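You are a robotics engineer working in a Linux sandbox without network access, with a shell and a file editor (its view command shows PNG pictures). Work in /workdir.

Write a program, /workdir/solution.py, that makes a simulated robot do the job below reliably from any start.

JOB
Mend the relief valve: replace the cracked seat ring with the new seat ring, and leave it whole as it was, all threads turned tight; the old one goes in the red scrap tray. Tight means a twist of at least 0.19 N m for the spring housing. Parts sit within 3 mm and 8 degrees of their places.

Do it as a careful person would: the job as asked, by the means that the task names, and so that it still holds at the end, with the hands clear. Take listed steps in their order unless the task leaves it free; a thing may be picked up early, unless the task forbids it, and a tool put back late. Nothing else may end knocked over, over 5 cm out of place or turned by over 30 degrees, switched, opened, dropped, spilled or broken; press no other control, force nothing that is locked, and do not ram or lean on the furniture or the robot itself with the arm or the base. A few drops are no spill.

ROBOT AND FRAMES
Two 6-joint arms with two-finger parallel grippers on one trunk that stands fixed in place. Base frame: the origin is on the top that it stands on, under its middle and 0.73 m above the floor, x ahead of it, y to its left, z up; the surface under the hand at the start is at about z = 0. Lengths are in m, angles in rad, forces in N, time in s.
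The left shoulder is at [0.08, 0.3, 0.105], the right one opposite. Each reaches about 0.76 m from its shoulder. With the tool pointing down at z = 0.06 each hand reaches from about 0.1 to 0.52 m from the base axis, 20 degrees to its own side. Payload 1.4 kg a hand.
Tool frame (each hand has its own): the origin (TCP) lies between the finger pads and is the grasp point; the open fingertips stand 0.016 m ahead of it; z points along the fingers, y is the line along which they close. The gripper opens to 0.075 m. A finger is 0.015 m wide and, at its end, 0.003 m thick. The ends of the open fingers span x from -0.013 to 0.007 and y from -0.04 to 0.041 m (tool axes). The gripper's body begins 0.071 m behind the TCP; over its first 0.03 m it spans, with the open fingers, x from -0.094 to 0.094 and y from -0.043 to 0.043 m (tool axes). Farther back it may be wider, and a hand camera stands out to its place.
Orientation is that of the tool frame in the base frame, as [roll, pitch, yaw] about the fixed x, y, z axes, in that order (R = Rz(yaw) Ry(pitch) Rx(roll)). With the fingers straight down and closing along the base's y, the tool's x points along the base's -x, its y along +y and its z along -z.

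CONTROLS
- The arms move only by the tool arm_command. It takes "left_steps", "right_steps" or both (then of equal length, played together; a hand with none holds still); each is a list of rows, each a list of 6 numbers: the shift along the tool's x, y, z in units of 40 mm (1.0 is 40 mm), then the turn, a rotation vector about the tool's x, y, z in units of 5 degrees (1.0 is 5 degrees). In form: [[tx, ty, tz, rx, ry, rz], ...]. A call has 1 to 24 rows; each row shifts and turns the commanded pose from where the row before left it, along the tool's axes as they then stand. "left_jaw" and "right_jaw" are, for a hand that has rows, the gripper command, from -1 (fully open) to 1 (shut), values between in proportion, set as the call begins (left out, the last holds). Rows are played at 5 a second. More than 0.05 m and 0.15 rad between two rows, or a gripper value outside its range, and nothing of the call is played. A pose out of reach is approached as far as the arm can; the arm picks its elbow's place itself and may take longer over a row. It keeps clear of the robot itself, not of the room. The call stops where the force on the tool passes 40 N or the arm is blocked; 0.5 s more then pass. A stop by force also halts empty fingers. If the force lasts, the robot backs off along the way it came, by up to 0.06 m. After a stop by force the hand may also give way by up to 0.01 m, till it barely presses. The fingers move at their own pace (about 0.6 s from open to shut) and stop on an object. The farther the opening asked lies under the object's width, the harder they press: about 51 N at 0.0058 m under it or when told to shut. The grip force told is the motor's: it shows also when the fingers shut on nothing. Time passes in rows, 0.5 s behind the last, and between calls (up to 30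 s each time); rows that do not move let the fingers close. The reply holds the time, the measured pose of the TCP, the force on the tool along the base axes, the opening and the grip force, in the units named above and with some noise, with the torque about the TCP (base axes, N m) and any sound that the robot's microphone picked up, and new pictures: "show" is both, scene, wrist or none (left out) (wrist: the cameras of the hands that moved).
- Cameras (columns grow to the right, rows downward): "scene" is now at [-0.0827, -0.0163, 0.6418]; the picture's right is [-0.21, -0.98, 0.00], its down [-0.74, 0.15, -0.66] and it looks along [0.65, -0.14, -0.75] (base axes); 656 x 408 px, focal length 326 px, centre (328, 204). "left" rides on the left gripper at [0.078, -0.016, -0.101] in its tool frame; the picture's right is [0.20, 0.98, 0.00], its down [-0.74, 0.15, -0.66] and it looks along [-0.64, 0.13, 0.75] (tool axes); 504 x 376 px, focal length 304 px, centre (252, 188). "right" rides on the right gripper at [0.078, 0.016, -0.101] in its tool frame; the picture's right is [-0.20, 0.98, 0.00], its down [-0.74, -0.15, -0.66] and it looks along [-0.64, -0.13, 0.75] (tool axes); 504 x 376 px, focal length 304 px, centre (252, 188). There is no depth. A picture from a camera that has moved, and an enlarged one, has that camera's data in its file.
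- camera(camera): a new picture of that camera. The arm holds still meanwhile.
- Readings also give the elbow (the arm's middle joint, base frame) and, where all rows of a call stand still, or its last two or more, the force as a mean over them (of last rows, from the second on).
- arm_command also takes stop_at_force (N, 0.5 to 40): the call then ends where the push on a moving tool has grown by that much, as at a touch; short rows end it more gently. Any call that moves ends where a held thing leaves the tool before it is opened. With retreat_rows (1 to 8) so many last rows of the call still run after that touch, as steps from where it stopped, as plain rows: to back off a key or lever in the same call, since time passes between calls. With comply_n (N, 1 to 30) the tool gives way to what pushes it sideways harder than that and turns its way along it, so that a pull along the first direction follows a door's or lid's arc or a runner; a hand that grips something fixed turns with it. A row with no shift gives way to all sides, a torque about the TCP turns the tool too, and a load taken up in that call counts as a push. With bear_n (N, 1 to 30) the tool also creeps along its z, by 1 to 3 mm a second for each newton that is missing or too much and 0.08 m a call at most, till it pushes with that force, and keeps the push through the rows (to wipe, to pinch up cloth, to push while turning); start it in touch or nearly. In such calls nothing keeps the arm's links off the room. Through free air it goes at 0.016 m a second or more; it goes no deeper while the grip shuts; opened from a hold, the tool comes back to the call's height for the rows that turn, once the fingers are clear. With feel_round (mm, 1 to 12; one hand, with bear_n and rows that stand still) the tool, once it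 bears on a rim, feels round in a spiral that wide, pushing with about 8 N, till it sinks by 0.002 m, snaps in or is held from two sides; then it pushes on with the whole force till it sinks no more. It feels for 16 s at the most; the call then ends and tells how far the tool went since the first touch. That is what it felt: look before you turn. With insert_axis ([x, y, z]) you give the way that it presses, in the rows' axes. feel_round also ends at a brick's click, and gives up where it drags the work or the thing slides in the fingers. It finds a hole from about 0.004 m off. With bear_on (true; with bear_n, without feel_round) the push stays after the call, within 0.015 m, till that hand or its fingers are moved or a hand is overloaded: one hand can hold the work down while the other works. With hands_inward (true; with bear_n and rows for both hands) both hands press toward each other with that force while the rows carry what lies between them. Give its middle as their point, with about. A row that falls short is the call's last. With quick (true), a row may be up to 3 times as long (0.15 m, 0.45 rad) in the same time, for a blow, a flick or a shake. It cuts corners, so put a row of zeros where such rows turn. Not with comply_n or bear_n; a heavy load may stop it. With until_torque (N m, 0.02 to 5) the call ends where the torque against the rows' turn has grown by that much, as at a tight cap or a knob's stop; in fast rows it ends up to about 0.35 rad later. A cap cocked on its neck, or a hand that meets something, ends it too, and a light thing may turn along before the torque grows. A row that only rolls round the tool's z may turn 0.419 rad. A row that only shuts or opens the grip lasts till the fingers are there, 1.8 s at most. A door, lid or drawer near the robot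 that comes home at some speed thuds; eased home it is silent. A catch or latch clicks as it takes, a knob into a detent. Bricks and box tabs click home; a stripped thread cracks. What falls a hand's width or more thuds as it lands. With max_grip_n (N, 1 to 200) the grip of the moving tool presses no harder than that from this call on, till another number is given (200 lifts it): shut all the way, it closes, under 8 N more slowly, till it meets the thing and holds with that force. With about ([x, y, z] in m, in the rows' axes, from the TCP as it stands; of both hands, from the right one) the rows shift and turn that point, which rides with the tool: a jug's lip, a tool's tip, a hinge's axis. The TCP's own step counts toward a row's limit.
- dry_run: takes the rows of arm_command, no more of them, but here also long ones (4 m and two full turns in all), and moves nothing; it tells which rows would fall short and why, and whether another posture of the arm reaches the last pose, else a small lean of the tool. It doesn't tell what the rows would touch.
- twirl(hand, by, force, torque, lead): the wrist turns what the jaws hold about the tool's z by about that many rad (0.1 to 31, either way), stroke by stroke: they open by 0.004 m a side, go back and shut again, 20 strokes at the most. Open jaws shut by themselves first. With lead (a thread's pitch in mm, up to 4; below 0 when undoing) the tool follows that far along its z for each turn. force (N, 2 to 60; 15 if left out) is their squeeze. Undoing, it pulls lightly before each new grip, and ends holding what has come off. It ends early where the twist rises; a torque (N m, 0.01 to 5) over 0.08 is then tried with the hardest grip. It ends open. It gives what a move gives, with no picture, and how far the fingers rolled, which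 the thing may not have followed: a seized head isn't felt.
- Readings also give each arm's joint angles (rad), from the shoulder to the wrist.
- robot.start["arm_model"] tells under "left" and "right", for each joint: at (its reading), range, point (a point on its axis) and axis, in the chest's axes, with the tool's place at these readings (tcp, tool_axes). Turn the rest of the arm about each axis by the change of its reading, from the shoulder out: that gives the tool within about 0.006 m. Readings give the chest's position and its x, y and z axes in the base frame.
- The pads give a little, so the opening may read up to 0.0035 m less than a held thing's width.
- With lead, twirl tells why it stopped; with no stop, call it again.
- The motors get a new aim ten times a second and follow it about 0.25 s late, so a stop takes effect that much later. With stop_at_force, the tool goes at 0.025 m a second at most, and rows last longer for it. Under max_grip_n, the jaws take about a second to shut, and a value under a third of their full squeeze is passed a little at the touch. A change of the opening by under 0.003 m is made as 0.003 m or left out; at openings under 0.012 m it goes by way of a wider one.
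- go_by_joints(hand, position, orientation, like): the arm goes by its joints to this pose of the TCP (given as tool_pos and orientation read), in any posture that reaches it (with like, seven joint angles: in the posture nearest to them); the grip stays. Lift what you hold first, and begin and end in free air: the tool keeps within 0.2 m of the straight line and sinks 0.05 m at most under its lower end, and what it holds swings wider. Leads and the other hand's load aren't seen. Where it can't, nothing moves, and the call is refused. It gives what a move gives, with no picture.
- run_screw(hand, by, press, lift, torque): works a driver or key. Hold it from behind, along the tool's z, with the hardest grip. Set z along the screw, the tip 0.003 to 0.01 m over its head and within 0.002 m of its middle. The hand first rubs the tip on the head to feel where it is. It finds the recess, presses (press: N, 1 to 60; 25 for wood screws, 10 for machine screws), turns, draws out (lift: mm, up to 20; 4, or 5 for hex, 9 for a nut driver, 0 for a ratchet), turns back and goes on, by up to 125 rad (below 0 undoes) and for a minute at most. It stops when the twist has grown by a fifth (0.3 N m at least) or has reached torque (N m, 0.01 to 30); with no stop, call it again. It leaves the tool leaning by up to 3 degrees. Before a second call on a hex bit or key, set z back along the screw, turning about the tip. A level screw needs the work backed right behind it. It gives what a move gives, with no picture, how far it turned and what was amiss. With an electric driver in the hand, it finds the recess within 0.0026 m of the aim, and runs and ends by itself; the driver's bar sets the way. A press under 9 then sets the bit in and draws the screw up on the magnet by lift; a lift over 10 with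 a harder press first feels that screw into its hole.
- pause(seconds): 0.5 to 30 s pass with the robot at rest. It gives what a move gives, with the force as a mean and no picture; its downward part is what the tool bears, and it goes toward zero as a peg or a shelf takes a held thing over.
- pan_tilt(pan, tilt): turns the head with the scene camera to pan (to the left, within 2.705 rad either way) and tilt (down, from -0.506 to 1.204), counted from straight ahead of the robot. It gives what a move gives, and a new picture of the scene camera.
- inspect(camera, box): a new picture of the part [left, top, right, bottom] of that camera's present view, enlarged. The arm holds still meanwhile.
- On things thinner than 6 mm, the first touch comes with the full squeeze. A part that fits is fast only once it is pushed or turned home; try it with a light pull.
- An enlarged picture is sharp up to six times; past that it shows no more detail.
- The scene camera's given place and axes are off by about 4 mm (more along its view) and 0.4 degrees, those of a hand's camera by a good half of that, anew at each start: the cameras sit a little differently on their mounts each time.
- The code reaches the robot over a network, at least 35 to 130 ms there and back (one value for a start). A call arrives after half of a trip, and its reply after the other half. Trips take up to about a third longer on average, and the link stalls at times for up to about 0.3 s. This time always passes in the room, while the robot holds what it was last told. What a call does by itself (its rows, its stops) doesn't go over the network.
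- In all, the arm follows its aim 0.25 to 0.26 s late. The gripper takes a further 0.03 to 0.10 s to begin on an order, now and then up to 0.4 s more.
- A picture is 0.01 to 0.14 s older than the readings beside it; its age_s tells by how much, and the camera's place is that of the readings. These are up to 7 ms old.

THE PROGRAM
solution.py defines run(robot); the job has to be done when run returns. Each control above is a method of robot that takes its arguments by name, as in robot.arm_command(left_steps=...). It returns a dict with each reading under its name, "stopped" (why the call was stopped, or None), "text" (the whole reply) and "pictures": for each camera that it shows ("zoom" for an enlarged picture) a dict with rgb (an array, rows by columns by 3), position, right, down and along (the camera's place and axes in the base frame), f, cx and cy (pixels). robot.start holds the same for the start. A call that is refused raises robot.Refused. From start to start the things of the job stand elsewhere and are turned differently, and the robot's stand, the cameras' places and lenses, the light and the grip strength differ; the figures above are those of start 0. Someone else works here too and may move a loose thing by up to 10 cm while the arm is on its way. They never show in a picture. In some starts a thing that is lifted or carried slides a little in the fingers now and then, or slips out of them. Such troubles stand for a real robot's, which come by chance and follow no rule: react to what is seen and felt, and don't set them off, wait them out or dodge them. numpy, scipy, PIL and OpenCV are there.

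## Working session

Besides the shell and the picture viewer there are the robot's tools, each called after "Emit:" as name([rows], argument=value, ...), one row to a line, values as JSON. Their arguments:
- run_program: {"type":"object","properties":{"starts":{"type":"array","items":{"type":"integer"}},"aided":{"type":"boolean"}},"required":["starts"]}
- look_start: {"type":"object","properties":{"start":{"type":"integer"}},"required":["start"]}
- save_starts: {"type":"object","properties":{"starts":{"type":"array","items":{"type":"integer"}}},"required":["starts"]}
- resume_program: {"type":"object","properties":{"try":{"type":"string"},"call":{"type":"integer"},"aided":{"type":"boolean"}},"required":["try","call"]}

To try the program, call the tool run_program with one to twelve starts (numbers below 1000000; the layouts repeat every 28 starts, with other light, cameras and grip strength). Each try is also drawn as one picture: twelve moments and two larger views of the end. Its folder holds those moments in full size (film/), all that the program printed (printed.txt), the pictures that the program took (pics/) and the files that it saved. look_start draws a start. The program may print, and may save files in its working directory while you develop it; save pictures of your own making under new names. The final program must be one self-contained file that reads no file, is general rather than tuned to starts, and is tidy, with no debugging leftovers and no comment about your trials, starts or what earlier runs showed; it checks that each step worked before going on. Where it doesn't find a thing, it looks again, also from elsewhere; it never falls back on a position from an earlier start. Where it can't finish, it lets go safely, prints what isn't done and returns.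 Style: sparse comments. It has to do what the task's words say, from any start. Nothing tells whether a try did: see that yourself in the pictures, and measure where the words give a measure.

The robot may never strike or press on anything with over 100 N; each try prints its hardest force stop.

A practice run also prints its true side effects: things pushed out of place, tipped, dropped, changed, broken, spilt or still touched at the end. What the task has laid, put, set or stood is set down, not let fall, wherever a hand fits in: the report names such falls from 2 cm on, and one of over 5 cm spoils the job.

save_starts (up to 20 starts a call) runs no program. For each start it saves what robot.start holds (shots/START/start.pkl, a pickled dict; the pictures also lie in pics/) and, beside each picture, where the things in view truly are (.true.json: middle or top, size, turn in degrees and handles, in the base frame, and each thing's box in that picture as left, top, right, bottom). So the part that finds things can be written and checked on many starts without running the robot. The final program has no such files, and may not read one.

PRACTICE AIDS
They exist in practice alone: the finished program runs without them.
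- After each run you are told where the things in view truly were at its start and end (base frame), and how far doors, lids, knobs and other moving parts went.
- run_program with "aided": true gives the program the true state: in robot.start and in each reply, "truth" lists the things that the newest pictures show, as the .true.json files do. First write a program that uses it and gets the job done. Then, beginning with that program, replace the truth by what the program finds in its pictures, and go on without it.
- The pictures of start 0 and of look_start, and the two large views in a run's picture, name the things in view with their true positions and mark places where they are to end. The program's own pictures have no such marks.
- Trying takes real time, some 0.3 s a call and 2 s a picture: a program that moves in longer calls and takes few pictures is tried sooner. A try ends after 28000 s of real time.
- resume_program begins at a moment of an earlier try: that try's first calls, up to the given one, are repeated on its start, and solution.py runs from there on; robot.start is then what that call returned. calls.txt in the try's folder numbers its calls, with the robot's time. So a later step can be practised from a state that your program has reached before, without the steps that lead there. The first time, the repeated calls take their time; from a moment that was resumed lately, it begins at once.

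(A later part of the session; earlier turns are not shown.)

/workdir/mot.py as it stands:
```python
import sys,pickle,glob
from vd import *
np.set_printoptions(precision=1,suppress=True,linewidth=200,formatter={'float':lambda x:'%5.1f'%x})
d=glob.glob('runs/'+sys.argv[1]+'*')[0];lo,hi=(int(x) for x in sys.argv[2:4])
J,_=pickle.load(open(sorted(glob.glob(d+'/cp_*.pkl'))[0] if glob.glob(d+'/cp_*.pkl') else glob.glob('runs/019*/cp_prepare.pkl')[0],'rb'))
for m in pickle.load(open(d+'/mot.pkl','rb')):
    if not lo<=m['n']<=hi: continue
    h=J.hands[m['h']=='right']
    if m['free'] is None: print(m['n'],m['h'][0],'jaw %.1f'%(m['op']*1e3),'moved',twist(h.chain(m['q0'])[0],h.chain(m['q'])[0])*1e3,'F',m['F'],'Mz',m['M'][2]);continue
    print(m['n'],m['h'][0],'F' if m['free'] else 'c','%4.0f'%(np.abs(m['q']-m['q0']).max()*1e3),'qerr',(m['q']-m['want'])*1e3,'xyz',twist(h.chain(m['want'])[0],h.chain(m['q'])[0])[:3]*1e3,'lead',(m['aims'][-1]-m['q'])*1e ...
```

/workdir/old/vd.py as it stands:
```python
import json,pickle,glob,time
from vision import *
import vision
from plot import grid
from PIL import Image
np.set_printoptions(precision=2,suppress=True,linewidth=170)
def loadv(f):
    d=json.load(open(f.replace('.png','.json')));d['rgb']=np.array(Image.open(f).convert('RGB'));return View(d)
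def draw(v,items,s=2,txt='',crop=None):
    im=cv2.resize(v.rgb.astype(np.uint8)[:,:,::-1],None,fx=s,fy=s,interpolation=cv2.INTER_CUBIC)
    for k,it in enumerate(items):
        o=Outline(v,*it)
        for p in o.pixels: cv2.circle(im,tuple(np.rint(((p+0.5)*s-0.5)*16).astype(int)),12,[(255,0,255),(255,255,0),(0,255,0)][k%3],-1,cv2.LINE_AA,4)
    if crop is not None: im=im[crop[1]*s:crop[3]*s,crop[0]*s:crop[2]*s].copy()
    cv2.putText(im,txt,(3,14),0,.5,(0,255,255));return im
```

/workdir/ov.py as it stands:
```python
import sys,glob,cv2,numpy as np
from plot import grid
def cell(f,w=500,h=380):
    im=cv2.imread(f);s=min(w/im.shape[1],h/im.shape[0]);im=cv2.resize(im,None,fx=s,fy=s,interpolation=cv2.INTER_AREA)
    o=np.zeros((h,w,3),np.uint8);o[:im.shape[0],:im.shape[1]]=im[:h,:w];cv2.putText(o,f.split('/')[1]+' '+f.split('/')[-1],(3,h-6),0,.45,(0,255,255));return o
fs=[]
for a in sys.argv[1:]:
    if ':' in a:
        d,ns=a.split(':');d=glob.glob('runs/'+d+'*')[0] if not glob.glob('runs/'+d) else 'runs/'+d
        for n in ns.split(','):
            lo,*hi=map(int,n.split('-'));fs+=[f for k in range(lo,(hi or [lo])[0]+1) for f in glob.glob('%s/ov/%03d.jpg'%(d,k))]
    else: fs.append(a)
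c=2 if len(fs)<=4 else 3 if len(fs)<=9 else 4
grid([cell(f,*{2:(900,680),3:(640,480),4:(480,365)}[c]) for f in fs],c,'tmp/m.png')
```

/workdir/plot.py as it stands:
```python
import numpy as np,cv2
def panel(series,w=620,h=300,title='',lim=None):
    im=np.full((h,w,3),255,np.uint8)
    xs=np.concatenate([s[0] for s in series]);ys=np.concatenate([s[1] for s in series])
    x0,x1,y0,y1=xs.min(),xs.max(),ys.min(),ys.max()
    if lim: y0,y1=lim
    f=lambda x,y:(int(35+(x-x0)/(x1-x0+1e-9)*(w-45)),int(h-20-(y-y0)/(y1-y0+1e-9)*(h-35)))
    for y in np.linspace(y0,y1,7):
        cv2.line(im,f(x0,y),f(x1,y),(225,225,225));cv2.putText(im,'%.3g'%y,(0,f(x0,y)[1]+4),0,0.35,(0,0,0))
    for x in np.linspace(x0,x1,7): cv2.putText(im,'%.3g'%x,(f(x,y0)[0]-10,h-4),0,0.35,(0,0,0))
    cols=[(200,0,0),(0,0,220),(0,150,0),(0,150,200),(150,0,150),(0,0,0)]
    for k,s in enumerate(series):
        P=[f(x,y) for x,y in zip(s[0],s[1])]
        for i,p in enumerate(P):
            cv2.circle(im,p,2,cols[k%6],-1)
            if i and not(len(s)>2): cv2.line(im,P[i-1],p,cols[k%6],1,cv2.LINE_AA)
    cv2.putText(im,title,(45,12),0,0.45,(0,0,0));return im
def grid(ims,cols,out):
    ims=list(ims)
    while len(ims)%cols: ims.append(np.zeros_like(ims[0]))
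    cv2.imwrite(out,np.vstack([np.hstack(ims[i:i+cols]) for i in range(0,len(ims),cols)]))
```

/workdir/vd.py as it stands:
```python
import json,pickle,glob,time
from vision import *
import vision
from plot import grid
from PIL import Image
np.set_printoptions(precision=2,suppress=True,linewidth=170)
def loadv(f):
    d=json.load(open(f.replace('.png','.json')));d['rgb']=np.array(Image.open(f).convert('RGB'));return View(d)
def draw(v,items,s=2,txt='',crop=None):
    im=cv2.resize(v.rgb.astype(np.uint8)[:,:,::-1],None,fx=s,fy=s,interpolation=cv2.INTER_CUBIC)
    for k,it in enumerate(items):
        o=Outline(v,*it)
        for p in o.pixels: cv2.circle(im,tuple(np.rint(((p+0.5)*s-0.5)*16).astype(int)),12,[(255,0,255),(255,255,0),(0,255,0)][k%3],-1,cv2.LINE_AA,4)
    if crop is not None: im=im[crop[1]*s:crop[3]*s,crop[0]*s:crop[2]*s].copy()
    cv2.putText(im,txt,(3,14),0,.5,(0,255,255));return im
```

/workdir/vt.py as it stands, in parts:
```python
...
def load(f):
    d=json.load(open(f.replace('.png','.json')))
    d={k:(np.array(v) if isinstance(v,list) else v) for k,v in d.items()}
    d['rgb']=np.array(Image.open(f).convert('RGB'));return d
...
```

```bash
cd /workdir && for s in 0 1 2 6; do echo "#### $s"; sed -n '/== lift_stack/,$p' runs/023_start$s/log.txt | grep -v '^  File\|^    ' | cut -c1-170; done
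```

```text
#### 0
[115 225] == lift_stack
[116 225] take 0.0 0.6 3
[118 229]   fit020 sight_boss.s sup 0.86 [-2.8 -2.5  0.2 -1.3  8.4 -2.1]
[120 230]   fit021 sight_boss.s sup 0.85 [1.1 0.3 0.4 0.2 0.3 3.3]
[130 240]   fit022 sight_boss.s sup 0.88 [-1.5 -0.9  0.1 -0.2  1.4 -2.5]
[131 240]   fit023 see_held sup 0.64 [ 0.8  0.6  0.  -4.3  4.3 -0. ]
[131 240] held [ 2.16  0.12 15.25] axis [-0.56  0.02 -0.83]
[133 243]   fit024 see_held sup 0.32 [-0.7  0.9 -0.9  1.7  2.2  0. ]
[133 243] held [ 2.16  0.12 15.25] axis [-0.56  0.02 -0.83]
[134 246] == scrap_old_ring
[135 246] take 0.0 0.3 3
[137 251]   fit025 sight_boss.s sup 0.92 [-2.1  1.   1.  -0.5  1.   3.2]
[139 252]   fit026 sight_boss.s sup 0.92 [-1.4  0.7 -0.6 -1.3  3.2  1.4]
[156 267]   fit027 sight_boss.s sup 0.97 [ 0.3 -0.3  0.6  0.9  0.2 -1.9]
[157 267]   fit028 see_held sup 0.64 [ 0.2  0.7  1.1  6.3 -7.4 -0. ]
[157 267] held [ 3.08 -0.04 17.89] axis [-0.24  0.   -0.97]
[158 269] tray [ 0.27 -0.21  0.  ] 0.0 0.3 1.494417061140701
[160 272] tray seen [-1.4 -0.2  0.   0.   0.   0. ]
[162 275] touch [ 4.81  5.84 -2.54  2.22 -4.54  1.69]
[166 282] == pick_new_ring
[168 282]   fit029 find_ring sup 0.70 [-3.6  0.2  0.   0.   0.   0. ]
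[169 282] pick [ 0.4  -0.01  0.  ] 0.0 0.3 -1.669859688722168
[171 286]   fit030 pick_new_ring sup 0.74 [-1.3 -0.6  0.3  0.   0.   0. ]
[173 288]   fit031 pick_new_ring sup 0.73 [ 1.1 -1.4 -0.6  0.   0.   0. ]
[189 300]   fit032 pick_new_ring sup 0.71 [ 0.2  1.3 -0.7  0.   0.   0. ]
[190 304] Traceback (most recent call last):
motion.Trouble: the right hand holds 0 mm, not 24 mm

[190 304] left offsets [-17.37   1.87   0.38 -27.78 -41.23 -49.7 ] shift [-1.89  2.33  0.21]
[190 304] right offsets [ 11.2   15.84 -17.2   -4.    47.82  -8.66] shift [1.32 1.77 0.1 ]
[190 304] end
#### 1
[122 222] == lift_stack
[123 222] take 0.0 0.6 3
[125 227]   fit017 sight_boss.s sup 0.93 [-1.8  2.5  3.4  2.6 -1.9  2.4]
[127 228]   fit018 sight_boss.s sup 0.93 [-0.7  0.1 -1.1 -3.5  0.9 -1.2]
[131 233]   fit019 sight_boss.s sup 0.96 [ 0.5 -0.8  0.2 -0.4  1.3 -3.1]
[132 233]   fit020 see_held sup 0.67 [ 0.6 -0.3  0.3  5.8  4.2 -0. ]
[132 233] held [ 2.07  0.18 12.8 ] axis [-0.57  0.   -0.82]
[134 236]   fit021 see_held sup 0.58 [ 0.1 -0.4  0.3  4.3 -0.5 -0. ]
[134 236] held [ 2.6   0.43 12.05] axis [-0.56 -0.   -0.83]
[135 241] == scrap_old_ring
[136 241] take 0.0 0.3 3
[138 245]   fit022 sight_boss.s sup 0.93 [-0.7 -0.2  0.5  2.3  0.6 -1.5]
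[140 246]   fit023 sight_boss.s sup 0.89 [-0.6 -0.7 -0.5  1.4  1.8 -2.4]
[156 263] Traceback (most recent call last):
motion.Trouble: the left hand holds 0 mm, not 24 mm

[156 263] left offsets [ -2.63  10.66  -8.96   8.82  -5.19 -47.27] shift [10.1   1.05  0.33]
[156 263] right offsets [-13.41   9.48 -15.43 -31.37 -32.46  14.73] shift [-3.44 -2.32 -0.57]
[156 263] end
#### 2
[108 218] == lift_stack
[109 218] take 0.0 0.6 3
[111 221]   fit017 sight_boss.s sup 0.88 [ 0.7  0.4  1.2  1.9 -1.6 -0.8]
[113 223]   fit018 sight_boss.s sup 0.88 [ 1.4  1.3  0.3  0.8 -0.7  3.6]
[116 227]   fit019 sight_boss.s sup 0.91 [-0.5  0.4 -0.6  0.6  2.   0.5]
[117 227]   fit020 see_held sup 0.68 [ 0.4  0.5 -0.  -2.6  1.8  0. ]
[117 227] held [ 1.2  -0.06 12.91] axis [-0.56  0.   -0.83]
[119 229]   fit021 see_held sup 0.48 [-0.8  0.8 -0.1 -4.  -3.3  0. ]
[119 229] held [ 1.2  -0.06 12.91] axis [-0.56  0.   -0.83]
[120 233]   SOUND heard: thud
[120 233] == scrap_old_ring
[121 233] take 0.0 0.3 3
[123 237]   fit022 sight_boss.s sup 0.87 [-1.7  1.3  0.9  0.5  2.7  4. ]
[125 239]   fit023 sight_boss.s sup 0.89 [-0.6  0.2 -0.5 -3.8  1.   2.2]
[141 258] Traceback (most recent call last):
motion.Trouble: the right hand holds 29 mm, not 24 mm

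[141 258] left offsets [13.19 18.5  -7.49  5.38 58.41  8.8 ] shift [ 1.02 -2.33  0.4 ]
[141 258] right offsets [  6.     1.97  -7.19 -29.36  28.44 -33.71] shift [-6.75 -2.68 -0.13]
[141 258] end
#### 6
[126 258] == lift_stack
[127 258] take 0.0 0.6 3
[129 264]   fit018 sight_boss.s sup 0.89 [-3.5  4.   3.3  5.7  3.6  4.5]
[131 265]   fit019 sight_boss.s sup 0.91 [-1.8  0.4 -0.2 -1.7  2.7  0.7]
[142 277]   fit020 sight_boss.s sup 0.94 [ 1.2 -0.8 -0.  -0.7 -0.1 -3. ]
[143 277]   fit021 see_held sup 0.63 [-0.8  0.6 -0.2 -9.1 -8.6  0. ]
[143 277] held [ 0.19  0.06 14.28] axis [-0.57  0.01 -0.82]
[145 280]   fit022 see_held sup 0.55 [ 0.4  1.5 -0.  -2.1 -7.5  0. ]
[145 280] held [-0.73 -0.51 15.56] axis [-0.57  0.02 -0.82]
[146 285] == scrap_old_ring
[147 285] take 0.0 0.3 3
[149 289]   fit023 sight_boss.s sup 0.94 [-1.6 -0.3  0.3  1.8  2.2 -4.1]
[151 290]   fit024 sight_boss.s sup 0.91 [-1.6 -0.8 -0.8 -0.1  3.3 -2.3]
[159 300]   fit025 sight_boss.s sup 0.93 [ 0.4  0.6  0.5 -0.4 -1.1  0.9]
[160 300]   fit026 see_held sup 0.70 [ -0.2  -0.4   0.1  -3.3 -11.1  -0. ]
[160 300] held [ 2.45 -0.07 19.66] axis [-0.3   0.   -0.95]
[161 302] tray [ 0.34 -0.12  0.  ] 0.0 0.3 1.494417061140701
[163 306] tray seen [ 0.33 -5.33  0.    0.    0.    0.  ]
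[165 310] touch [-3.76  4.54 -0.67  9.43  6.44 -1.41]
[170 320] == pick_new_ring
[172 320]   fit027 find_ring sup 0.86 [-2.1 -0.   0.   0.   0.   0. ]
[173 320] pick [0.23 0.24 0.  ] 1.0 0.3 3
[175 324]   fit028 pick_new_ring sup 0.73 [-0.7 -0.7  2.6  0.   0.   0. ]
[177 326]   fit029 pick_new_ring sup 0.00 [0.6 0.1 0.4 0.  0.  0. ]
[193 340]   fit030 pick_new_ring sup 0.00 [-0.   0.1  0.2  0.   0.   0. ]
[194 345] Traceback (most recent call last):
motion.Trouble: the left hand holds 0 mm, not 24 mm

[194 345] left offsets [  5.78  12.58   2.45  53.04  24.59 -22.22] shift [14.03  0.77 -0.36]
[194 345] right offsets [ -5.25   2.04  12.38 -15.54  16.66 -26.05] shift [-3.46  2.57  0.7 ]
[194 345] end
```

View /workdir/runs/023_start0/film.png

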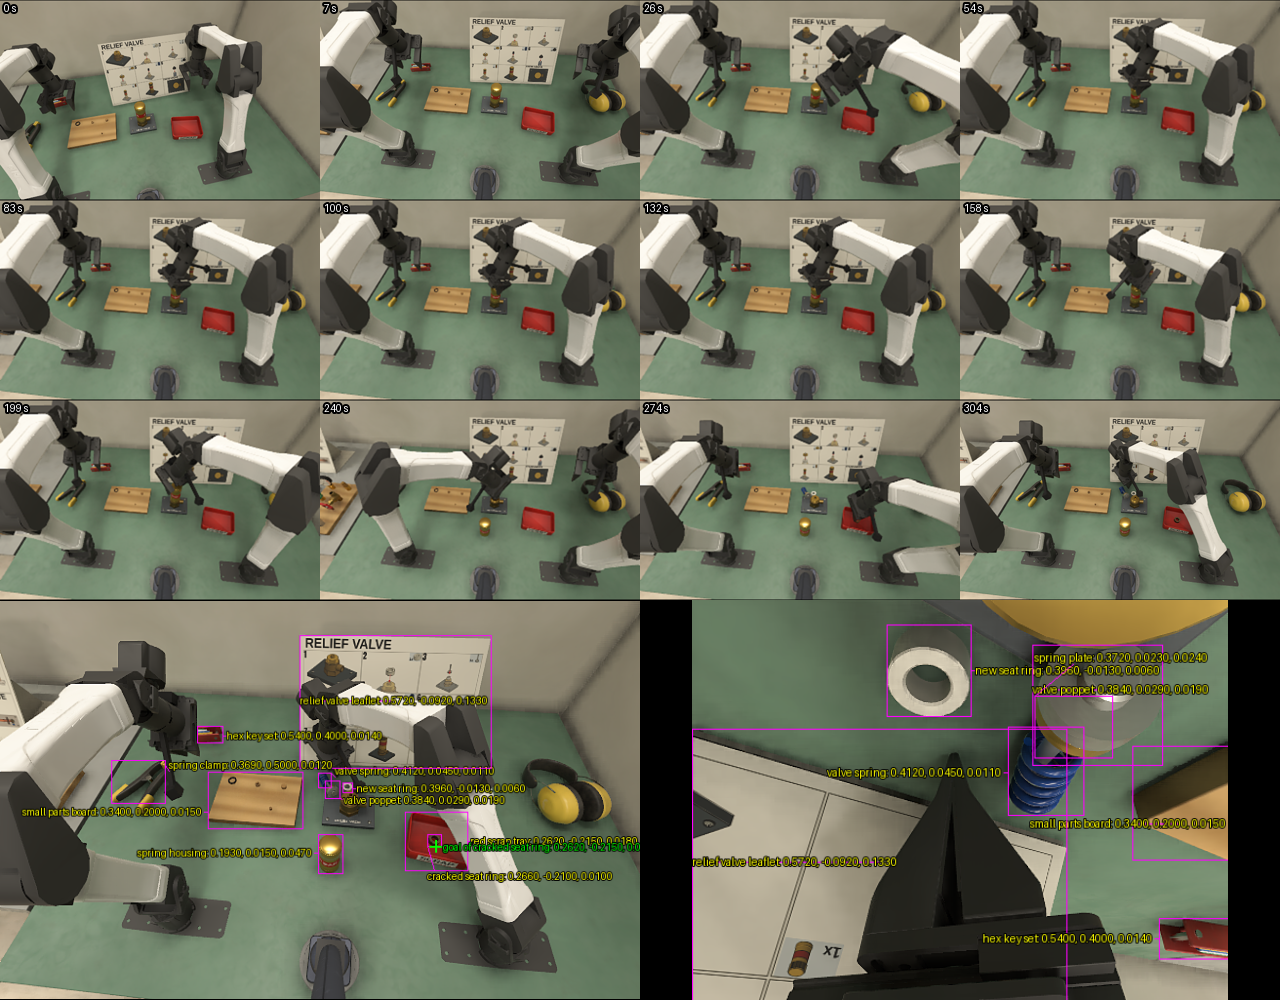

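```bash
cd /workdir && python ov.py 023_start0:20-28 && cp tmp/m.png tmp/m0.png && python ov.py 023_start2:17-23 023_start1:21-23 && cp tmp/m.png tmp/m1.png; python mot.py 023_start0 117 135; python mot.py 023_start1 138 157
```

```text
117 l F  961 qerr [  6.7   8.2 -11.4   4.6 -12.9   7.6] xyz [ -2.6  -4.8   0.5] lead [ -2.4   3.6  20.9 -13.6   5.6  -1.9] Fz 3.0 Mz -0.08
119 l F  130 qerr [  0.4   5.0   4.5   6.8  -2.9   3.3] xyz [ -2.5   1.7  -4.1] lead [ -4.7   7.6   5.0 -15.8  10.2  -9.0] Fz 1.1 Mz -0.04
121 l F   12 qerr [  0.9  -0.8   0.1   7.7   1.1   2.3] xyz [ -1.3   1.1  -0.4] lead [ -5.2   0.8   9.4 -16.7   6.2  -8.0] Fz 1.8 Mz -0.05
122 l c    4 qerr [  0.0   0.0   0.0   0.0   0.0   0.0] xyz [  0.0   0.0   0.0] lead [ -3.7  -0.7   1.7 -12.8   1.6   0.4] Fz -1.8 Mz -0.05
123 l c   11 qerr [  0.0   0.0   0.0   0.0   0.0   0.0] xyz [  0.0   0.0   0.0] lead [ -2.0   1.1  -1.3 -12.2   6.1   0.0] Fz -0.3 Mz -0.03
124 l c    2 qerr [  0.0   0.0   0.0   0.0   0.0   0.0] xyz [  0.0   0.0   0.0] lead [  1.0  -0.8   1.5 -15.7  11.0  -0.8] Fz -0.7 Mz -0.05
125 l c   11 qerr [  0.0   0.0   0.0   0.0   0.0   0.0] xyz [  0.0   0.0   0.0] lead [  0.6   0.9  -1.8  -5.0   6.9  -0.8] Fz 1.4 Mz -0.03
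126 l c    7 qerr [  0.0   0.0   0.0   0.0   0.0   0.0] xyz [  0.0   0.0   0.0] lead [ -1.2  -1.1   1.0   5.6   2.7   0.4] Fz -1.7 Mz -0.06
127 l c    4 qerr [  0.0   0.0   0.0   0.0   0.0   0.0] xyz [  0.0   0.0   0.0] lead [  0.8  -0.2   1.0  -0.6   6.1   1.3] Fz 0.2 Mz -0.03
128 l c    3 qerr [  0.0   0.0   0.0   0.0   0.0   0.0] xyz [  0.0   0.0   0.0] lead [  0.3  -1.0   2.0  -2.8  -7.2  -0.5] Fz -1.2 Mz -0.02
129 l jaw 27.0 moved [ -0.7  -0.7   0.0  -2.3   0.3  -3.0] F [-0.5, -0.2, 0.6] Mz -0.04
132 l F  110 qerr [  1.6  -1.4  -5.6  -6.5   2.4   0.2] xyz [  1.6  -2.4   3.1] lead [ -1.6 -16.1  -8.2   6.1  -1.8  -0.3] Fz -2.1 Mz -0.02
134 l F  944 qerr [  0.0   3.2  -1.0 -19.1   2.1   7.3] xyz [  4.6   0.3   1.3] lead [ -4.3 -16.1   6.2  18.8  -8.9  -1.6] Fz 2.4 Mz -0.09
139 l F  172 qerr [-41.6  -0.4   1.9  -1.1 -15.5 -39.1] xyz [  4.1  10.5  -0.4] lead [ 45.9   9.8   7.6  -7.9  22.8  44.8] Fz 3.1 Mz -0.08
141 l F   16 qerr [-40.9   0.2   1.2  -2.0 -18.0 -39.6] xyz [  4.3   9.8  -0.3] lead [ 45.2   9.2   8.3  -7.0  25.3  45.3] Fz 1.0 Mz -0.01
142 l c   62 qerr [  0.0   0.0   0.0   0.0   0.0   0.0] xyz [  0.0   0.0   0.0] lead [ 35.7  -0.7   1.3  -1.5   6.8  33.2] Fz -1.4 Mz 0.11
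143 l c   55 qerr [  0.0   0.0   0.0   0.0   0.0   0.0] xyz [  0.0   0.0   0.0] lead [ 34.0  -1.4  -0.5   8.8   0.9  31.8] Fz -0.5 Mz 0.09
144 l c   65 qerr [  0.0   0.0   0.0   0.0   0.0   0.0] xyz [  0.0   0.0   0.0] lead [ 35.6   0.7   1.2  -0.1   4.7  32.7] Fz -0.2 Mz 0.04
145 l c   62 qerr [  0.0   0.0   0.0   0.0   0.0   0.0] xyz [  0.0   0.0   0.0] lead [ 32.4  -9.1   5.3   2.2   1.9  30.4] Fz -1.8 Mz 0.08
146 l c   68 qerr [  0.0   0.0   0.0   0.0   0.0   0.0] xyz [  0.0   0.0   0.0] lead [ 35.7 -13.0  12.0  -5.3   7.3  34.1] Fz -0.8 Mz 0.08
147 l c   65 qerr [  0.0   0.0   0.0   0.0   0.0   0.0] xyz [  0.0   0.0   0.0] lead [ 35.2 -10.1   8.2  -4.6   5.3  37.1] Fz -1.4 Mz 0.09
148 l c   65 qerr [  0.0   0.0   0.0   0.0   0.0   0.0] xyz [  0.0   0.0   0.0] lead [ 31.3 -11.0   7.5  -2.5   2.3  32.3] Fz -1.4 Mz 0.05
149 l c   59 qerr [  0.0   0.0   0.0   0.0   0.0   0.0] xyz [  0.0   0.0   0.0] lead [ 30.1 -15.5  13.7  -3.7  -2.6  29.8] Fz -1.3 Mz 0.07
150 l c   67 qerr [  0.0   0.0   0.0   0.0   0.0   0.0] xyz [  0.0   0.0   0.0] lead [ 30.8 -18.5  16.5  -7.8   1.3  35.2] Fz -0.3 Mz 0.06
151 l c   57 qerr [  0.0   0.0   0.0   0.0   0.0   0.0] xyz [  0.0   0.0   0.0] lead [ 28.6 -23.2  27.0 -19.4  -7.3  30.2] Fz -1.4 Mz 0.04
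152 l c   62 qerr [  0.0   0.0   0.0   0.0   0.0   0.0] xyz [  0.0   0.0   0.0] lead [ 26.4 -13.7  18.9 -19.4  -8.1  30.1] Fz -2.3 Mz -0.01
153 l c   64 qerr [  0.0   0.0   0.0   0.0   0.0   0.0] xyz [  0.0   0.0   0.0] lead [ 27.1 -20.1  23.9 -22.5  -5.5  31.8] Fz -1.8 Mz 0.07
154 l c   54 qerr [  0.0   0.0   0.0   0.0   0.0   0.0] xyz [  0.0   0.0   0.0] lead [ 22.4 -20.2  31.2 -32.7 -13.1  35.7] Fz -0.8 Mz 0.05
155 l c   61 qerr [  0.0   0.0   0.0   0.0   0.0   0.0] xyz [  0.0   0.0   0.0] lead [ 22.4 -26.0  38.1 -40.4 -11.8  42.5] Fz -1.7 Mz 0.05
156 l jaw 0.0 moved [  1.7   0.6   1.9  -6.2  -2.3   4.7] F [-1.3, -0.2, -0.8] Mz -0.01
```

View /workdir/tmp/m0.png

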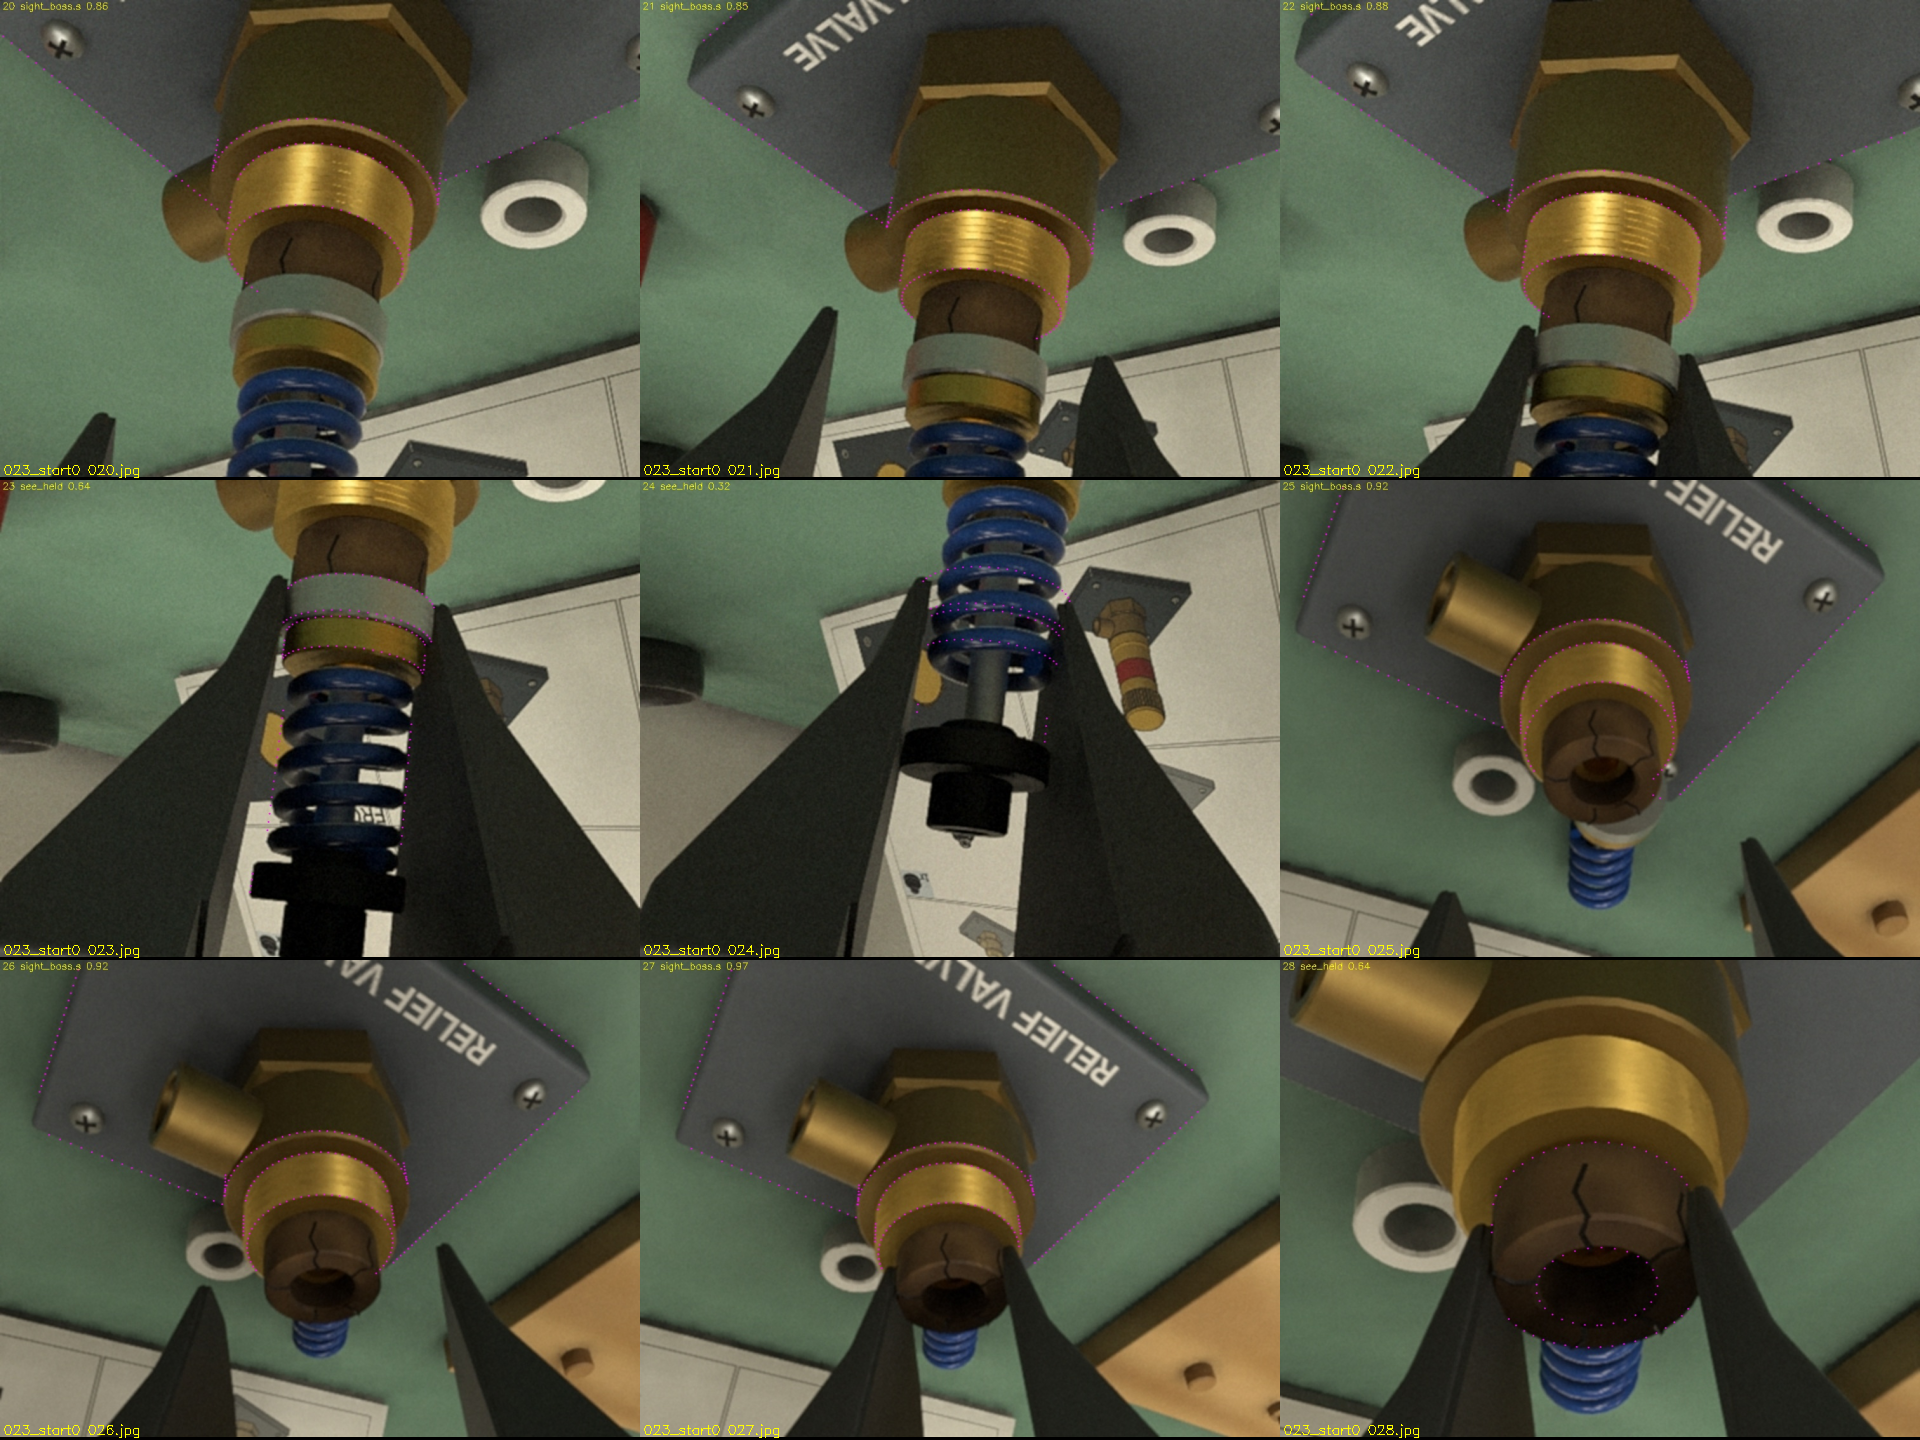

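View /workdir/tmp/m1.png

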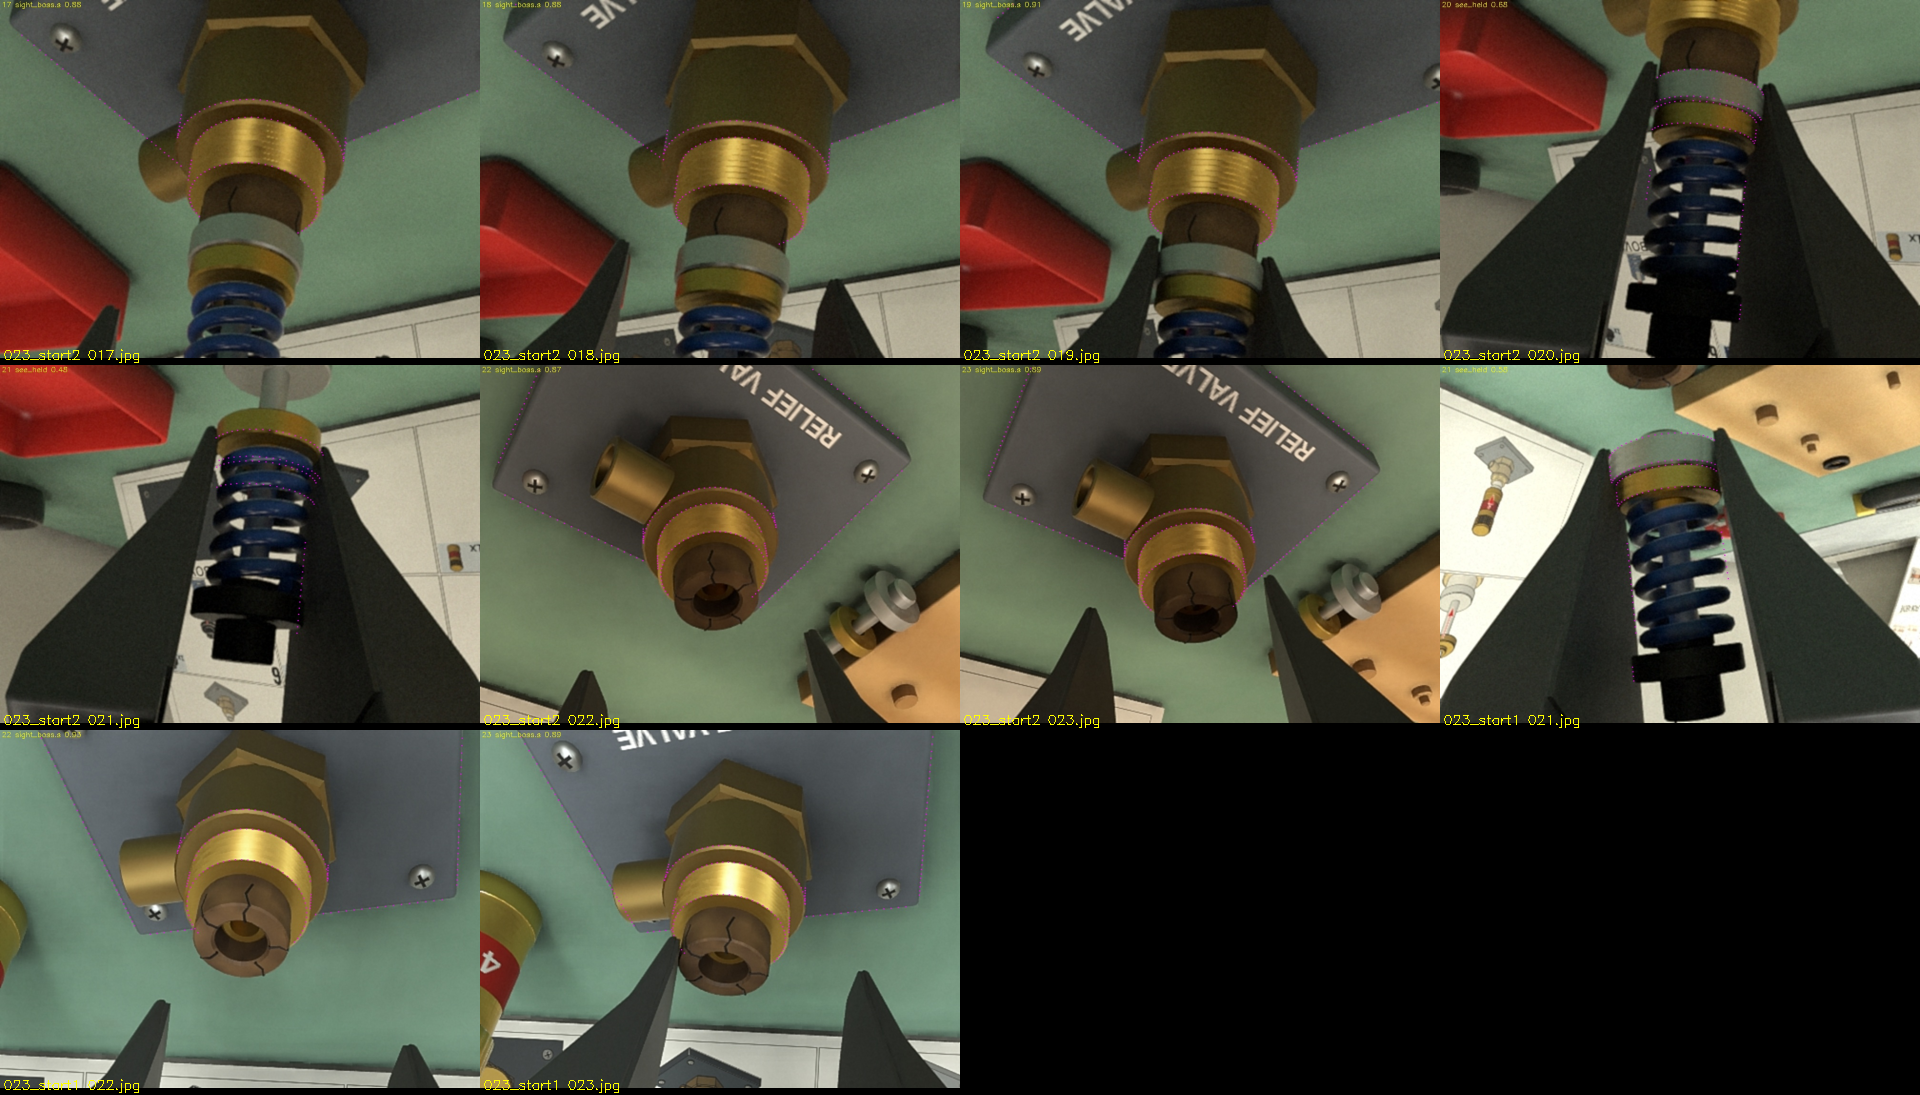

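```bash
cd /workdir && python - <<'E'
import pickle,numpy as np
np.set_printoptions(precision=1,suppress=True,linewidth=200)
for s,h in ((0,'left'),(1,'right'),(2,'left'),(6,'right')):
    M=pickle.load(open(f'runs/023_start{s}/mot.pkl','rb'))
    print(s,[(m['n'],round(m['op']*1e3,1)) for m in M if m['h']==h][-8:])
E
python mot.py 023_start1 136 138; ls runs/023_start1/film; cat runs/023_start1/calls.txt | sed -n 134,142p | cut -c1-200
```

```text
0 [(124, 49.9), (125, 49.9), (126, 49.9), (127, 49.9), (128, 49.9), (129, 27.0), (132, 23.5), (134, 23.5)]
1 [(14, 75.0), (124, 49.9), (126, 49.9), (128, 49.9), (129, 49.9), (130, 26.8), (133, 26.8), (135, 26.8)]
2 [(12, 74.9), (14, 74.9), (110, 49.9), (112, 49.9), (114, 49.9), (115, 26.9), (118, 25.0), (120, 21.8)]
6 [(136, 50.2), (137, 50.2), (138, 50.2), (139, 50.2), (140, 50.2), (141, 27.0), (144, 27.0), (146, 26.6)]
137 l F  956 qerr [-43.9  15.4 -10.0  -3.4 -15.9 -40.5] xyz [  7.7   9.2  -1.0] lead [ 48.2 -24.3  19.5  -5.6  23.2  46.2] Fz 3.1 Mz -0.01
00_0s.png
01_8s.png
02_30s.png
03_51s.png
04_74s.png
05_94s.png
06_119s.png
07_140s.png
08_167s.png
09_198s.png
10_234s.png
11_263s.png
134 235.7 s inspect
135 240.9 s arm_command
136 240.9 s camera
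137 244.9 s arm_command
138 244.9 s inspect
139 246.1 s arm_command
140 246.2 s inspect
141 247.2 s arm_command
142 247.9 s arm_command
```

View /workdir/runs/023_start1/film.png

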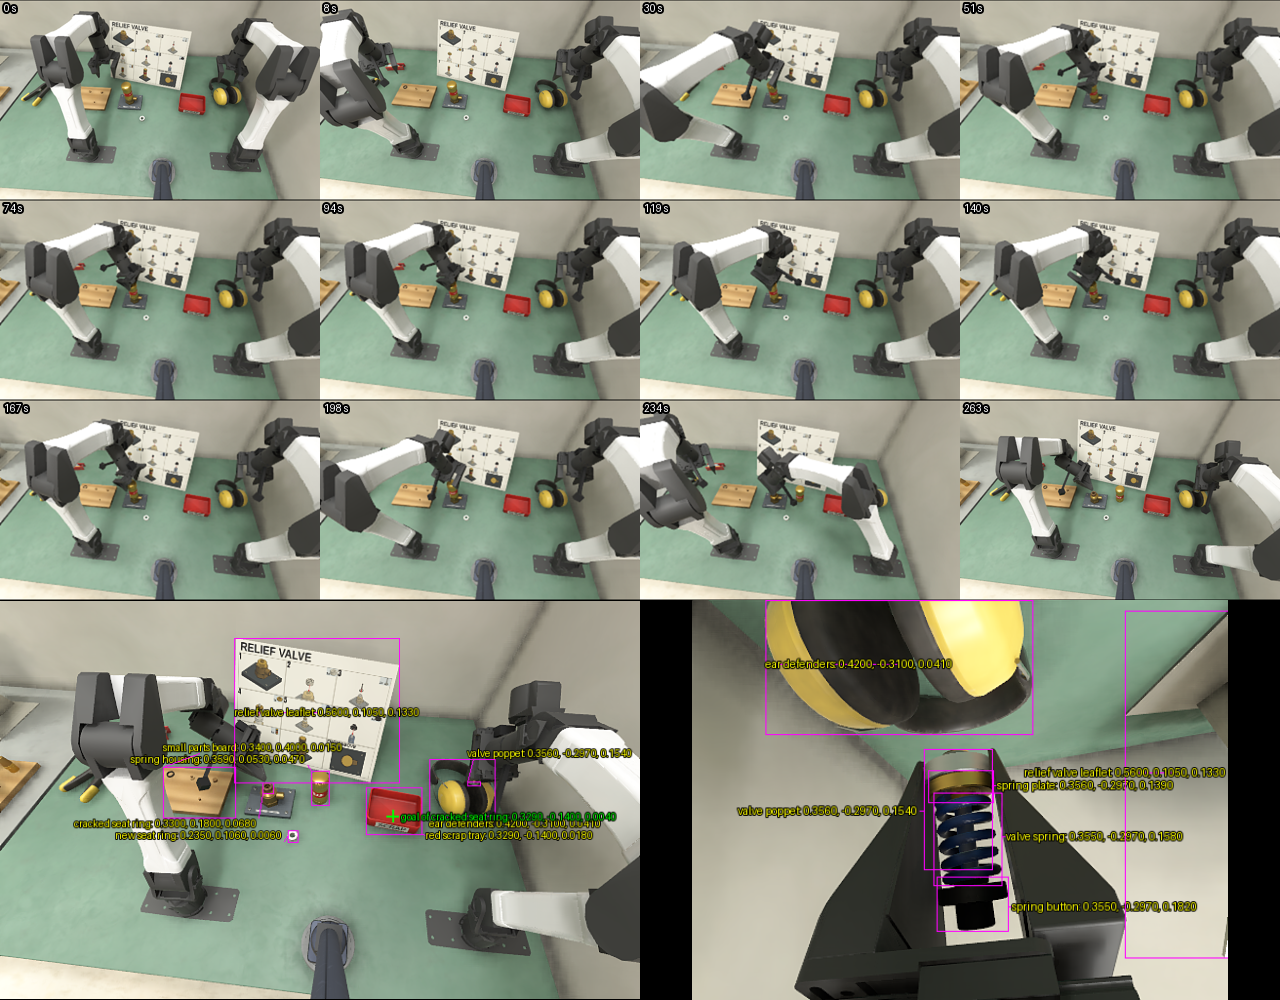

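```bash
cd /workdir && python mot.py 023_start1 104 138 | cut -c1-175; sed -n '/== park_housing/,/== lift_stack/p' runs/023_start1/log.txt; ls runs/023_start1
```

```text
104 l jaw 75.0 moved [  8.4   1.3   0.3  13.4 -40.3  14.5] F [1.3, -0.6, 2.0] Mz -0.07
105 l F   10 qerr [-38.6   6.0  -1.7   2.2 -27.1 -35.9] xyz [  3.3   7.8  -1.2] lead [ 42.9   3.4  11.2 -11.2  34.4  41.6] Fz -1.0 Mz -0.09
106 l F    5 qerr [-43.6  11.0  -2.2   0.7 -23.6 -36.9] xyz [  4.7   9.5  -2.4] lead [ 47.9 -20.4  11.7  -9.7  30.9  42.6] Fz 2.7 Mz 0.04
107 l F    2 qerr [-42.7  10.5  -1.7  -0.8 -22.0 -36.2] xyz [  4.9   9.4  -2.3] lead [ 47.0 -19.9  11.2  -8.2  29.3  41.9] Fz 0.9 Mz -0.01
108 l F    8 qerr [-40.0   2.7  -0.6   0.7 -20.6 -37.3] xyz [  3.9   9.2  -0.6] lead [ 44.3 -12.1  10.1   8.3  27.9  43.0] Fz 0.0 Mz -0.02
109 l jaw 44.2 moved [ -0.7  -2.5   0.3 -16.2   4.6  -1.3] F [0.9, -1.9, 1.1] Mz 0.02
111 l F   47 qerr [-34.0  10.5  -3.2  -0.3 -47.3 -24.3] xyz [  2.4   2.6  -1.5] lead [ 34.0 -11.4 -18.3 -11.0  45.8  24.8] Fz -5.5 Mz 0.03
112 l F   74 qerr [-49.5   5.9  -0.2  -4.0 -59.6 -41.1] xyz [  3.7   5.5  -1.3] lead [ 53.8 -25.6 -21.2  -7.3  68.1  46.6] Fz -5.9 Mz -0.07
113 l F  128 qerr [-48.2   2.2  10.2 -14.4 -30.5 -42.4] xyz [  5.9   9.5  -2.8] lead [ 52.5  -3.0 -31.4   3.1  38.9  47.9] Fz -5.4 Mz -0.05
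114 l F  183 qerr [-49.4  10.6  -2.1 -10.6 -30.3 -43.9] xyz [  8.1   9.1  -1.6] lead [ 53.7 -11.4 -18.7  -0.7  38.6  49.4] Fz -10.3 Mz -0.05
115 l F  494 qerr [-29.5 -13.4   4.3   8.3 -14.9 -26.4] xyz [  4.4   9.6   3.0] lead [ 33.8  11.5  -6.7 -37.8  21.9  32.3] Fz 1.1 Mz 0.0
117 l F  151 qerr [-35.1 -20.3  -6.9  15.5 -16.8 -30.8] xyz [  7.2   9.8   8.4] lead [ 39.4  -5.3   4.2 -48.4  24.8  36.5] Fz 4.3 Mz -0.11
118 l F   23 qerr [-19.0  -3.5   5.5  -2.1 -22.8 -12.1] xyz [  1.8   3.8  -0.3] lead [ 19.0   3.5  -5.5   2.1  22.8  12.1] Fz -0.6 Mz 0.1
119 l jaw 75.0 moved [  0.3   0.3  -0.1   2.5  -1.9  -1.4] F [-0.3, -0.3, -0.8] Mz 0.07
120 l F  247 qerr [-34.1 -10.4  16.1  -3.4 -16.3 -28.6] xyz [  4.7  10.5  -1.4] lead [ 38.4  -1.0 -25.6  12.4  23.6  34.3] Fz -4.2 Mz -0.09
122 l F 1283 qerr [-11.5  42.8 -29.9  -5.9 -12.0 -22.8] xyz [  7.3   7.7  -2.1] lead [  7.2 -52.2  39.4  14.9   4.7  17.1] Fz 2.6 Mz 0.0
124 r F 1039 qerr [ -1.5   1.1  16.1  -5.2 -11.1  -8.4] xyz [ -1.6  -1.4  -5.6] lead [  5.8 -16.5  -6.6  -3.8   3.8   2.7] Fz 2.7 Mz 0.0
126 r F  135 qerr [ -3.0   2.0  11.3   6.5  -0.6  -2.7] xyz [ -0.5  -4.2  -5.5] lead [  7.3  14.2 -20.8 -15.5   7.9   8.4] Fz -3.5 Mz 0.11
128 r F   22 qerr [ -4.3  -3.5   5.5  -2.5  -4.5  -5.5] xyz [  1.3  -1.4   0.2] lead [  8.6   3.5   4.0  -6.5  11.8  11.2] Fz 2.1 Mz 0.09
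129 r c    9 qerr [  0.0   0.0   0.0   0.0   0.0   0.0] xyz [  0.0   0.0   0.0] lead [  0.3  -1.1  -4.5  -3.2  -6.3   0.5] Fz -1.1 Mz -0.03
130 r jaw 26.8 moved [  0.8  -0.4   0.2   1.4   0.5  -1.4] F [0.9, 2.2, 1.4] Mz -0.05
133 r F  157 qerr [ -1.0   6.4   1.8   2.7   0.6  -0.1] xyz [  0.1  -1.1  -4.2] lead [  1.0   3.3 -15.6  -2.9  -0.3  -0.1] Fz -4.5 Mz 0.01
135 r F 1225 qerr [  8.9   3.6   2.5  -7.5  11.8   8.8] xyz [  1.2   1.1  -1.1] lead [-13.2 -16.4   2.8   7.4  -3.9  -3.2] Fz 1.7 Mz 0.08
137 l F  956 qerr [-43.9  15.4 -10.0  -3.4 -15.9 -40.5] xyz [  7.7   9.2  -1.0] lead [ 48.2 -24.3  19.5  -5.6  23.2  46.2] Fz 3.1 Mz -0.01
[111 204] == park_housing
[114 208] park [0.36 0.04 0.  ] 0.0
[116 212]   fit015 see_held sup 0.82 [ 0.2  3.2 -2.3 42.5 30.8 -0.8]
[116 212] held [33.96 -1.23 70.87] axis [-0.48  0.02 -0.88]
[117 214] touch [ 7.22  9.74  1.41 -7.17 -8.26  0.07]
[121 217]   fit016 park_housing sup 0.91 [-0.6 -0.9  1.   0.   0.   0. ]
[121 217] parked 0.90625 [-0.59 -0.86  1.04  0.    0.    0.  ]
[122 222] == lift_stack
calls.txt
cp_find_valve.pkl
cp_lift_stack.pkl
cp_park_housing.pkl
cp_prepare.pkl
cp_unscrew.pkl
film
film.png
log.txt
mot.pkl
ov
pics
printed.txt
solution.py
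```

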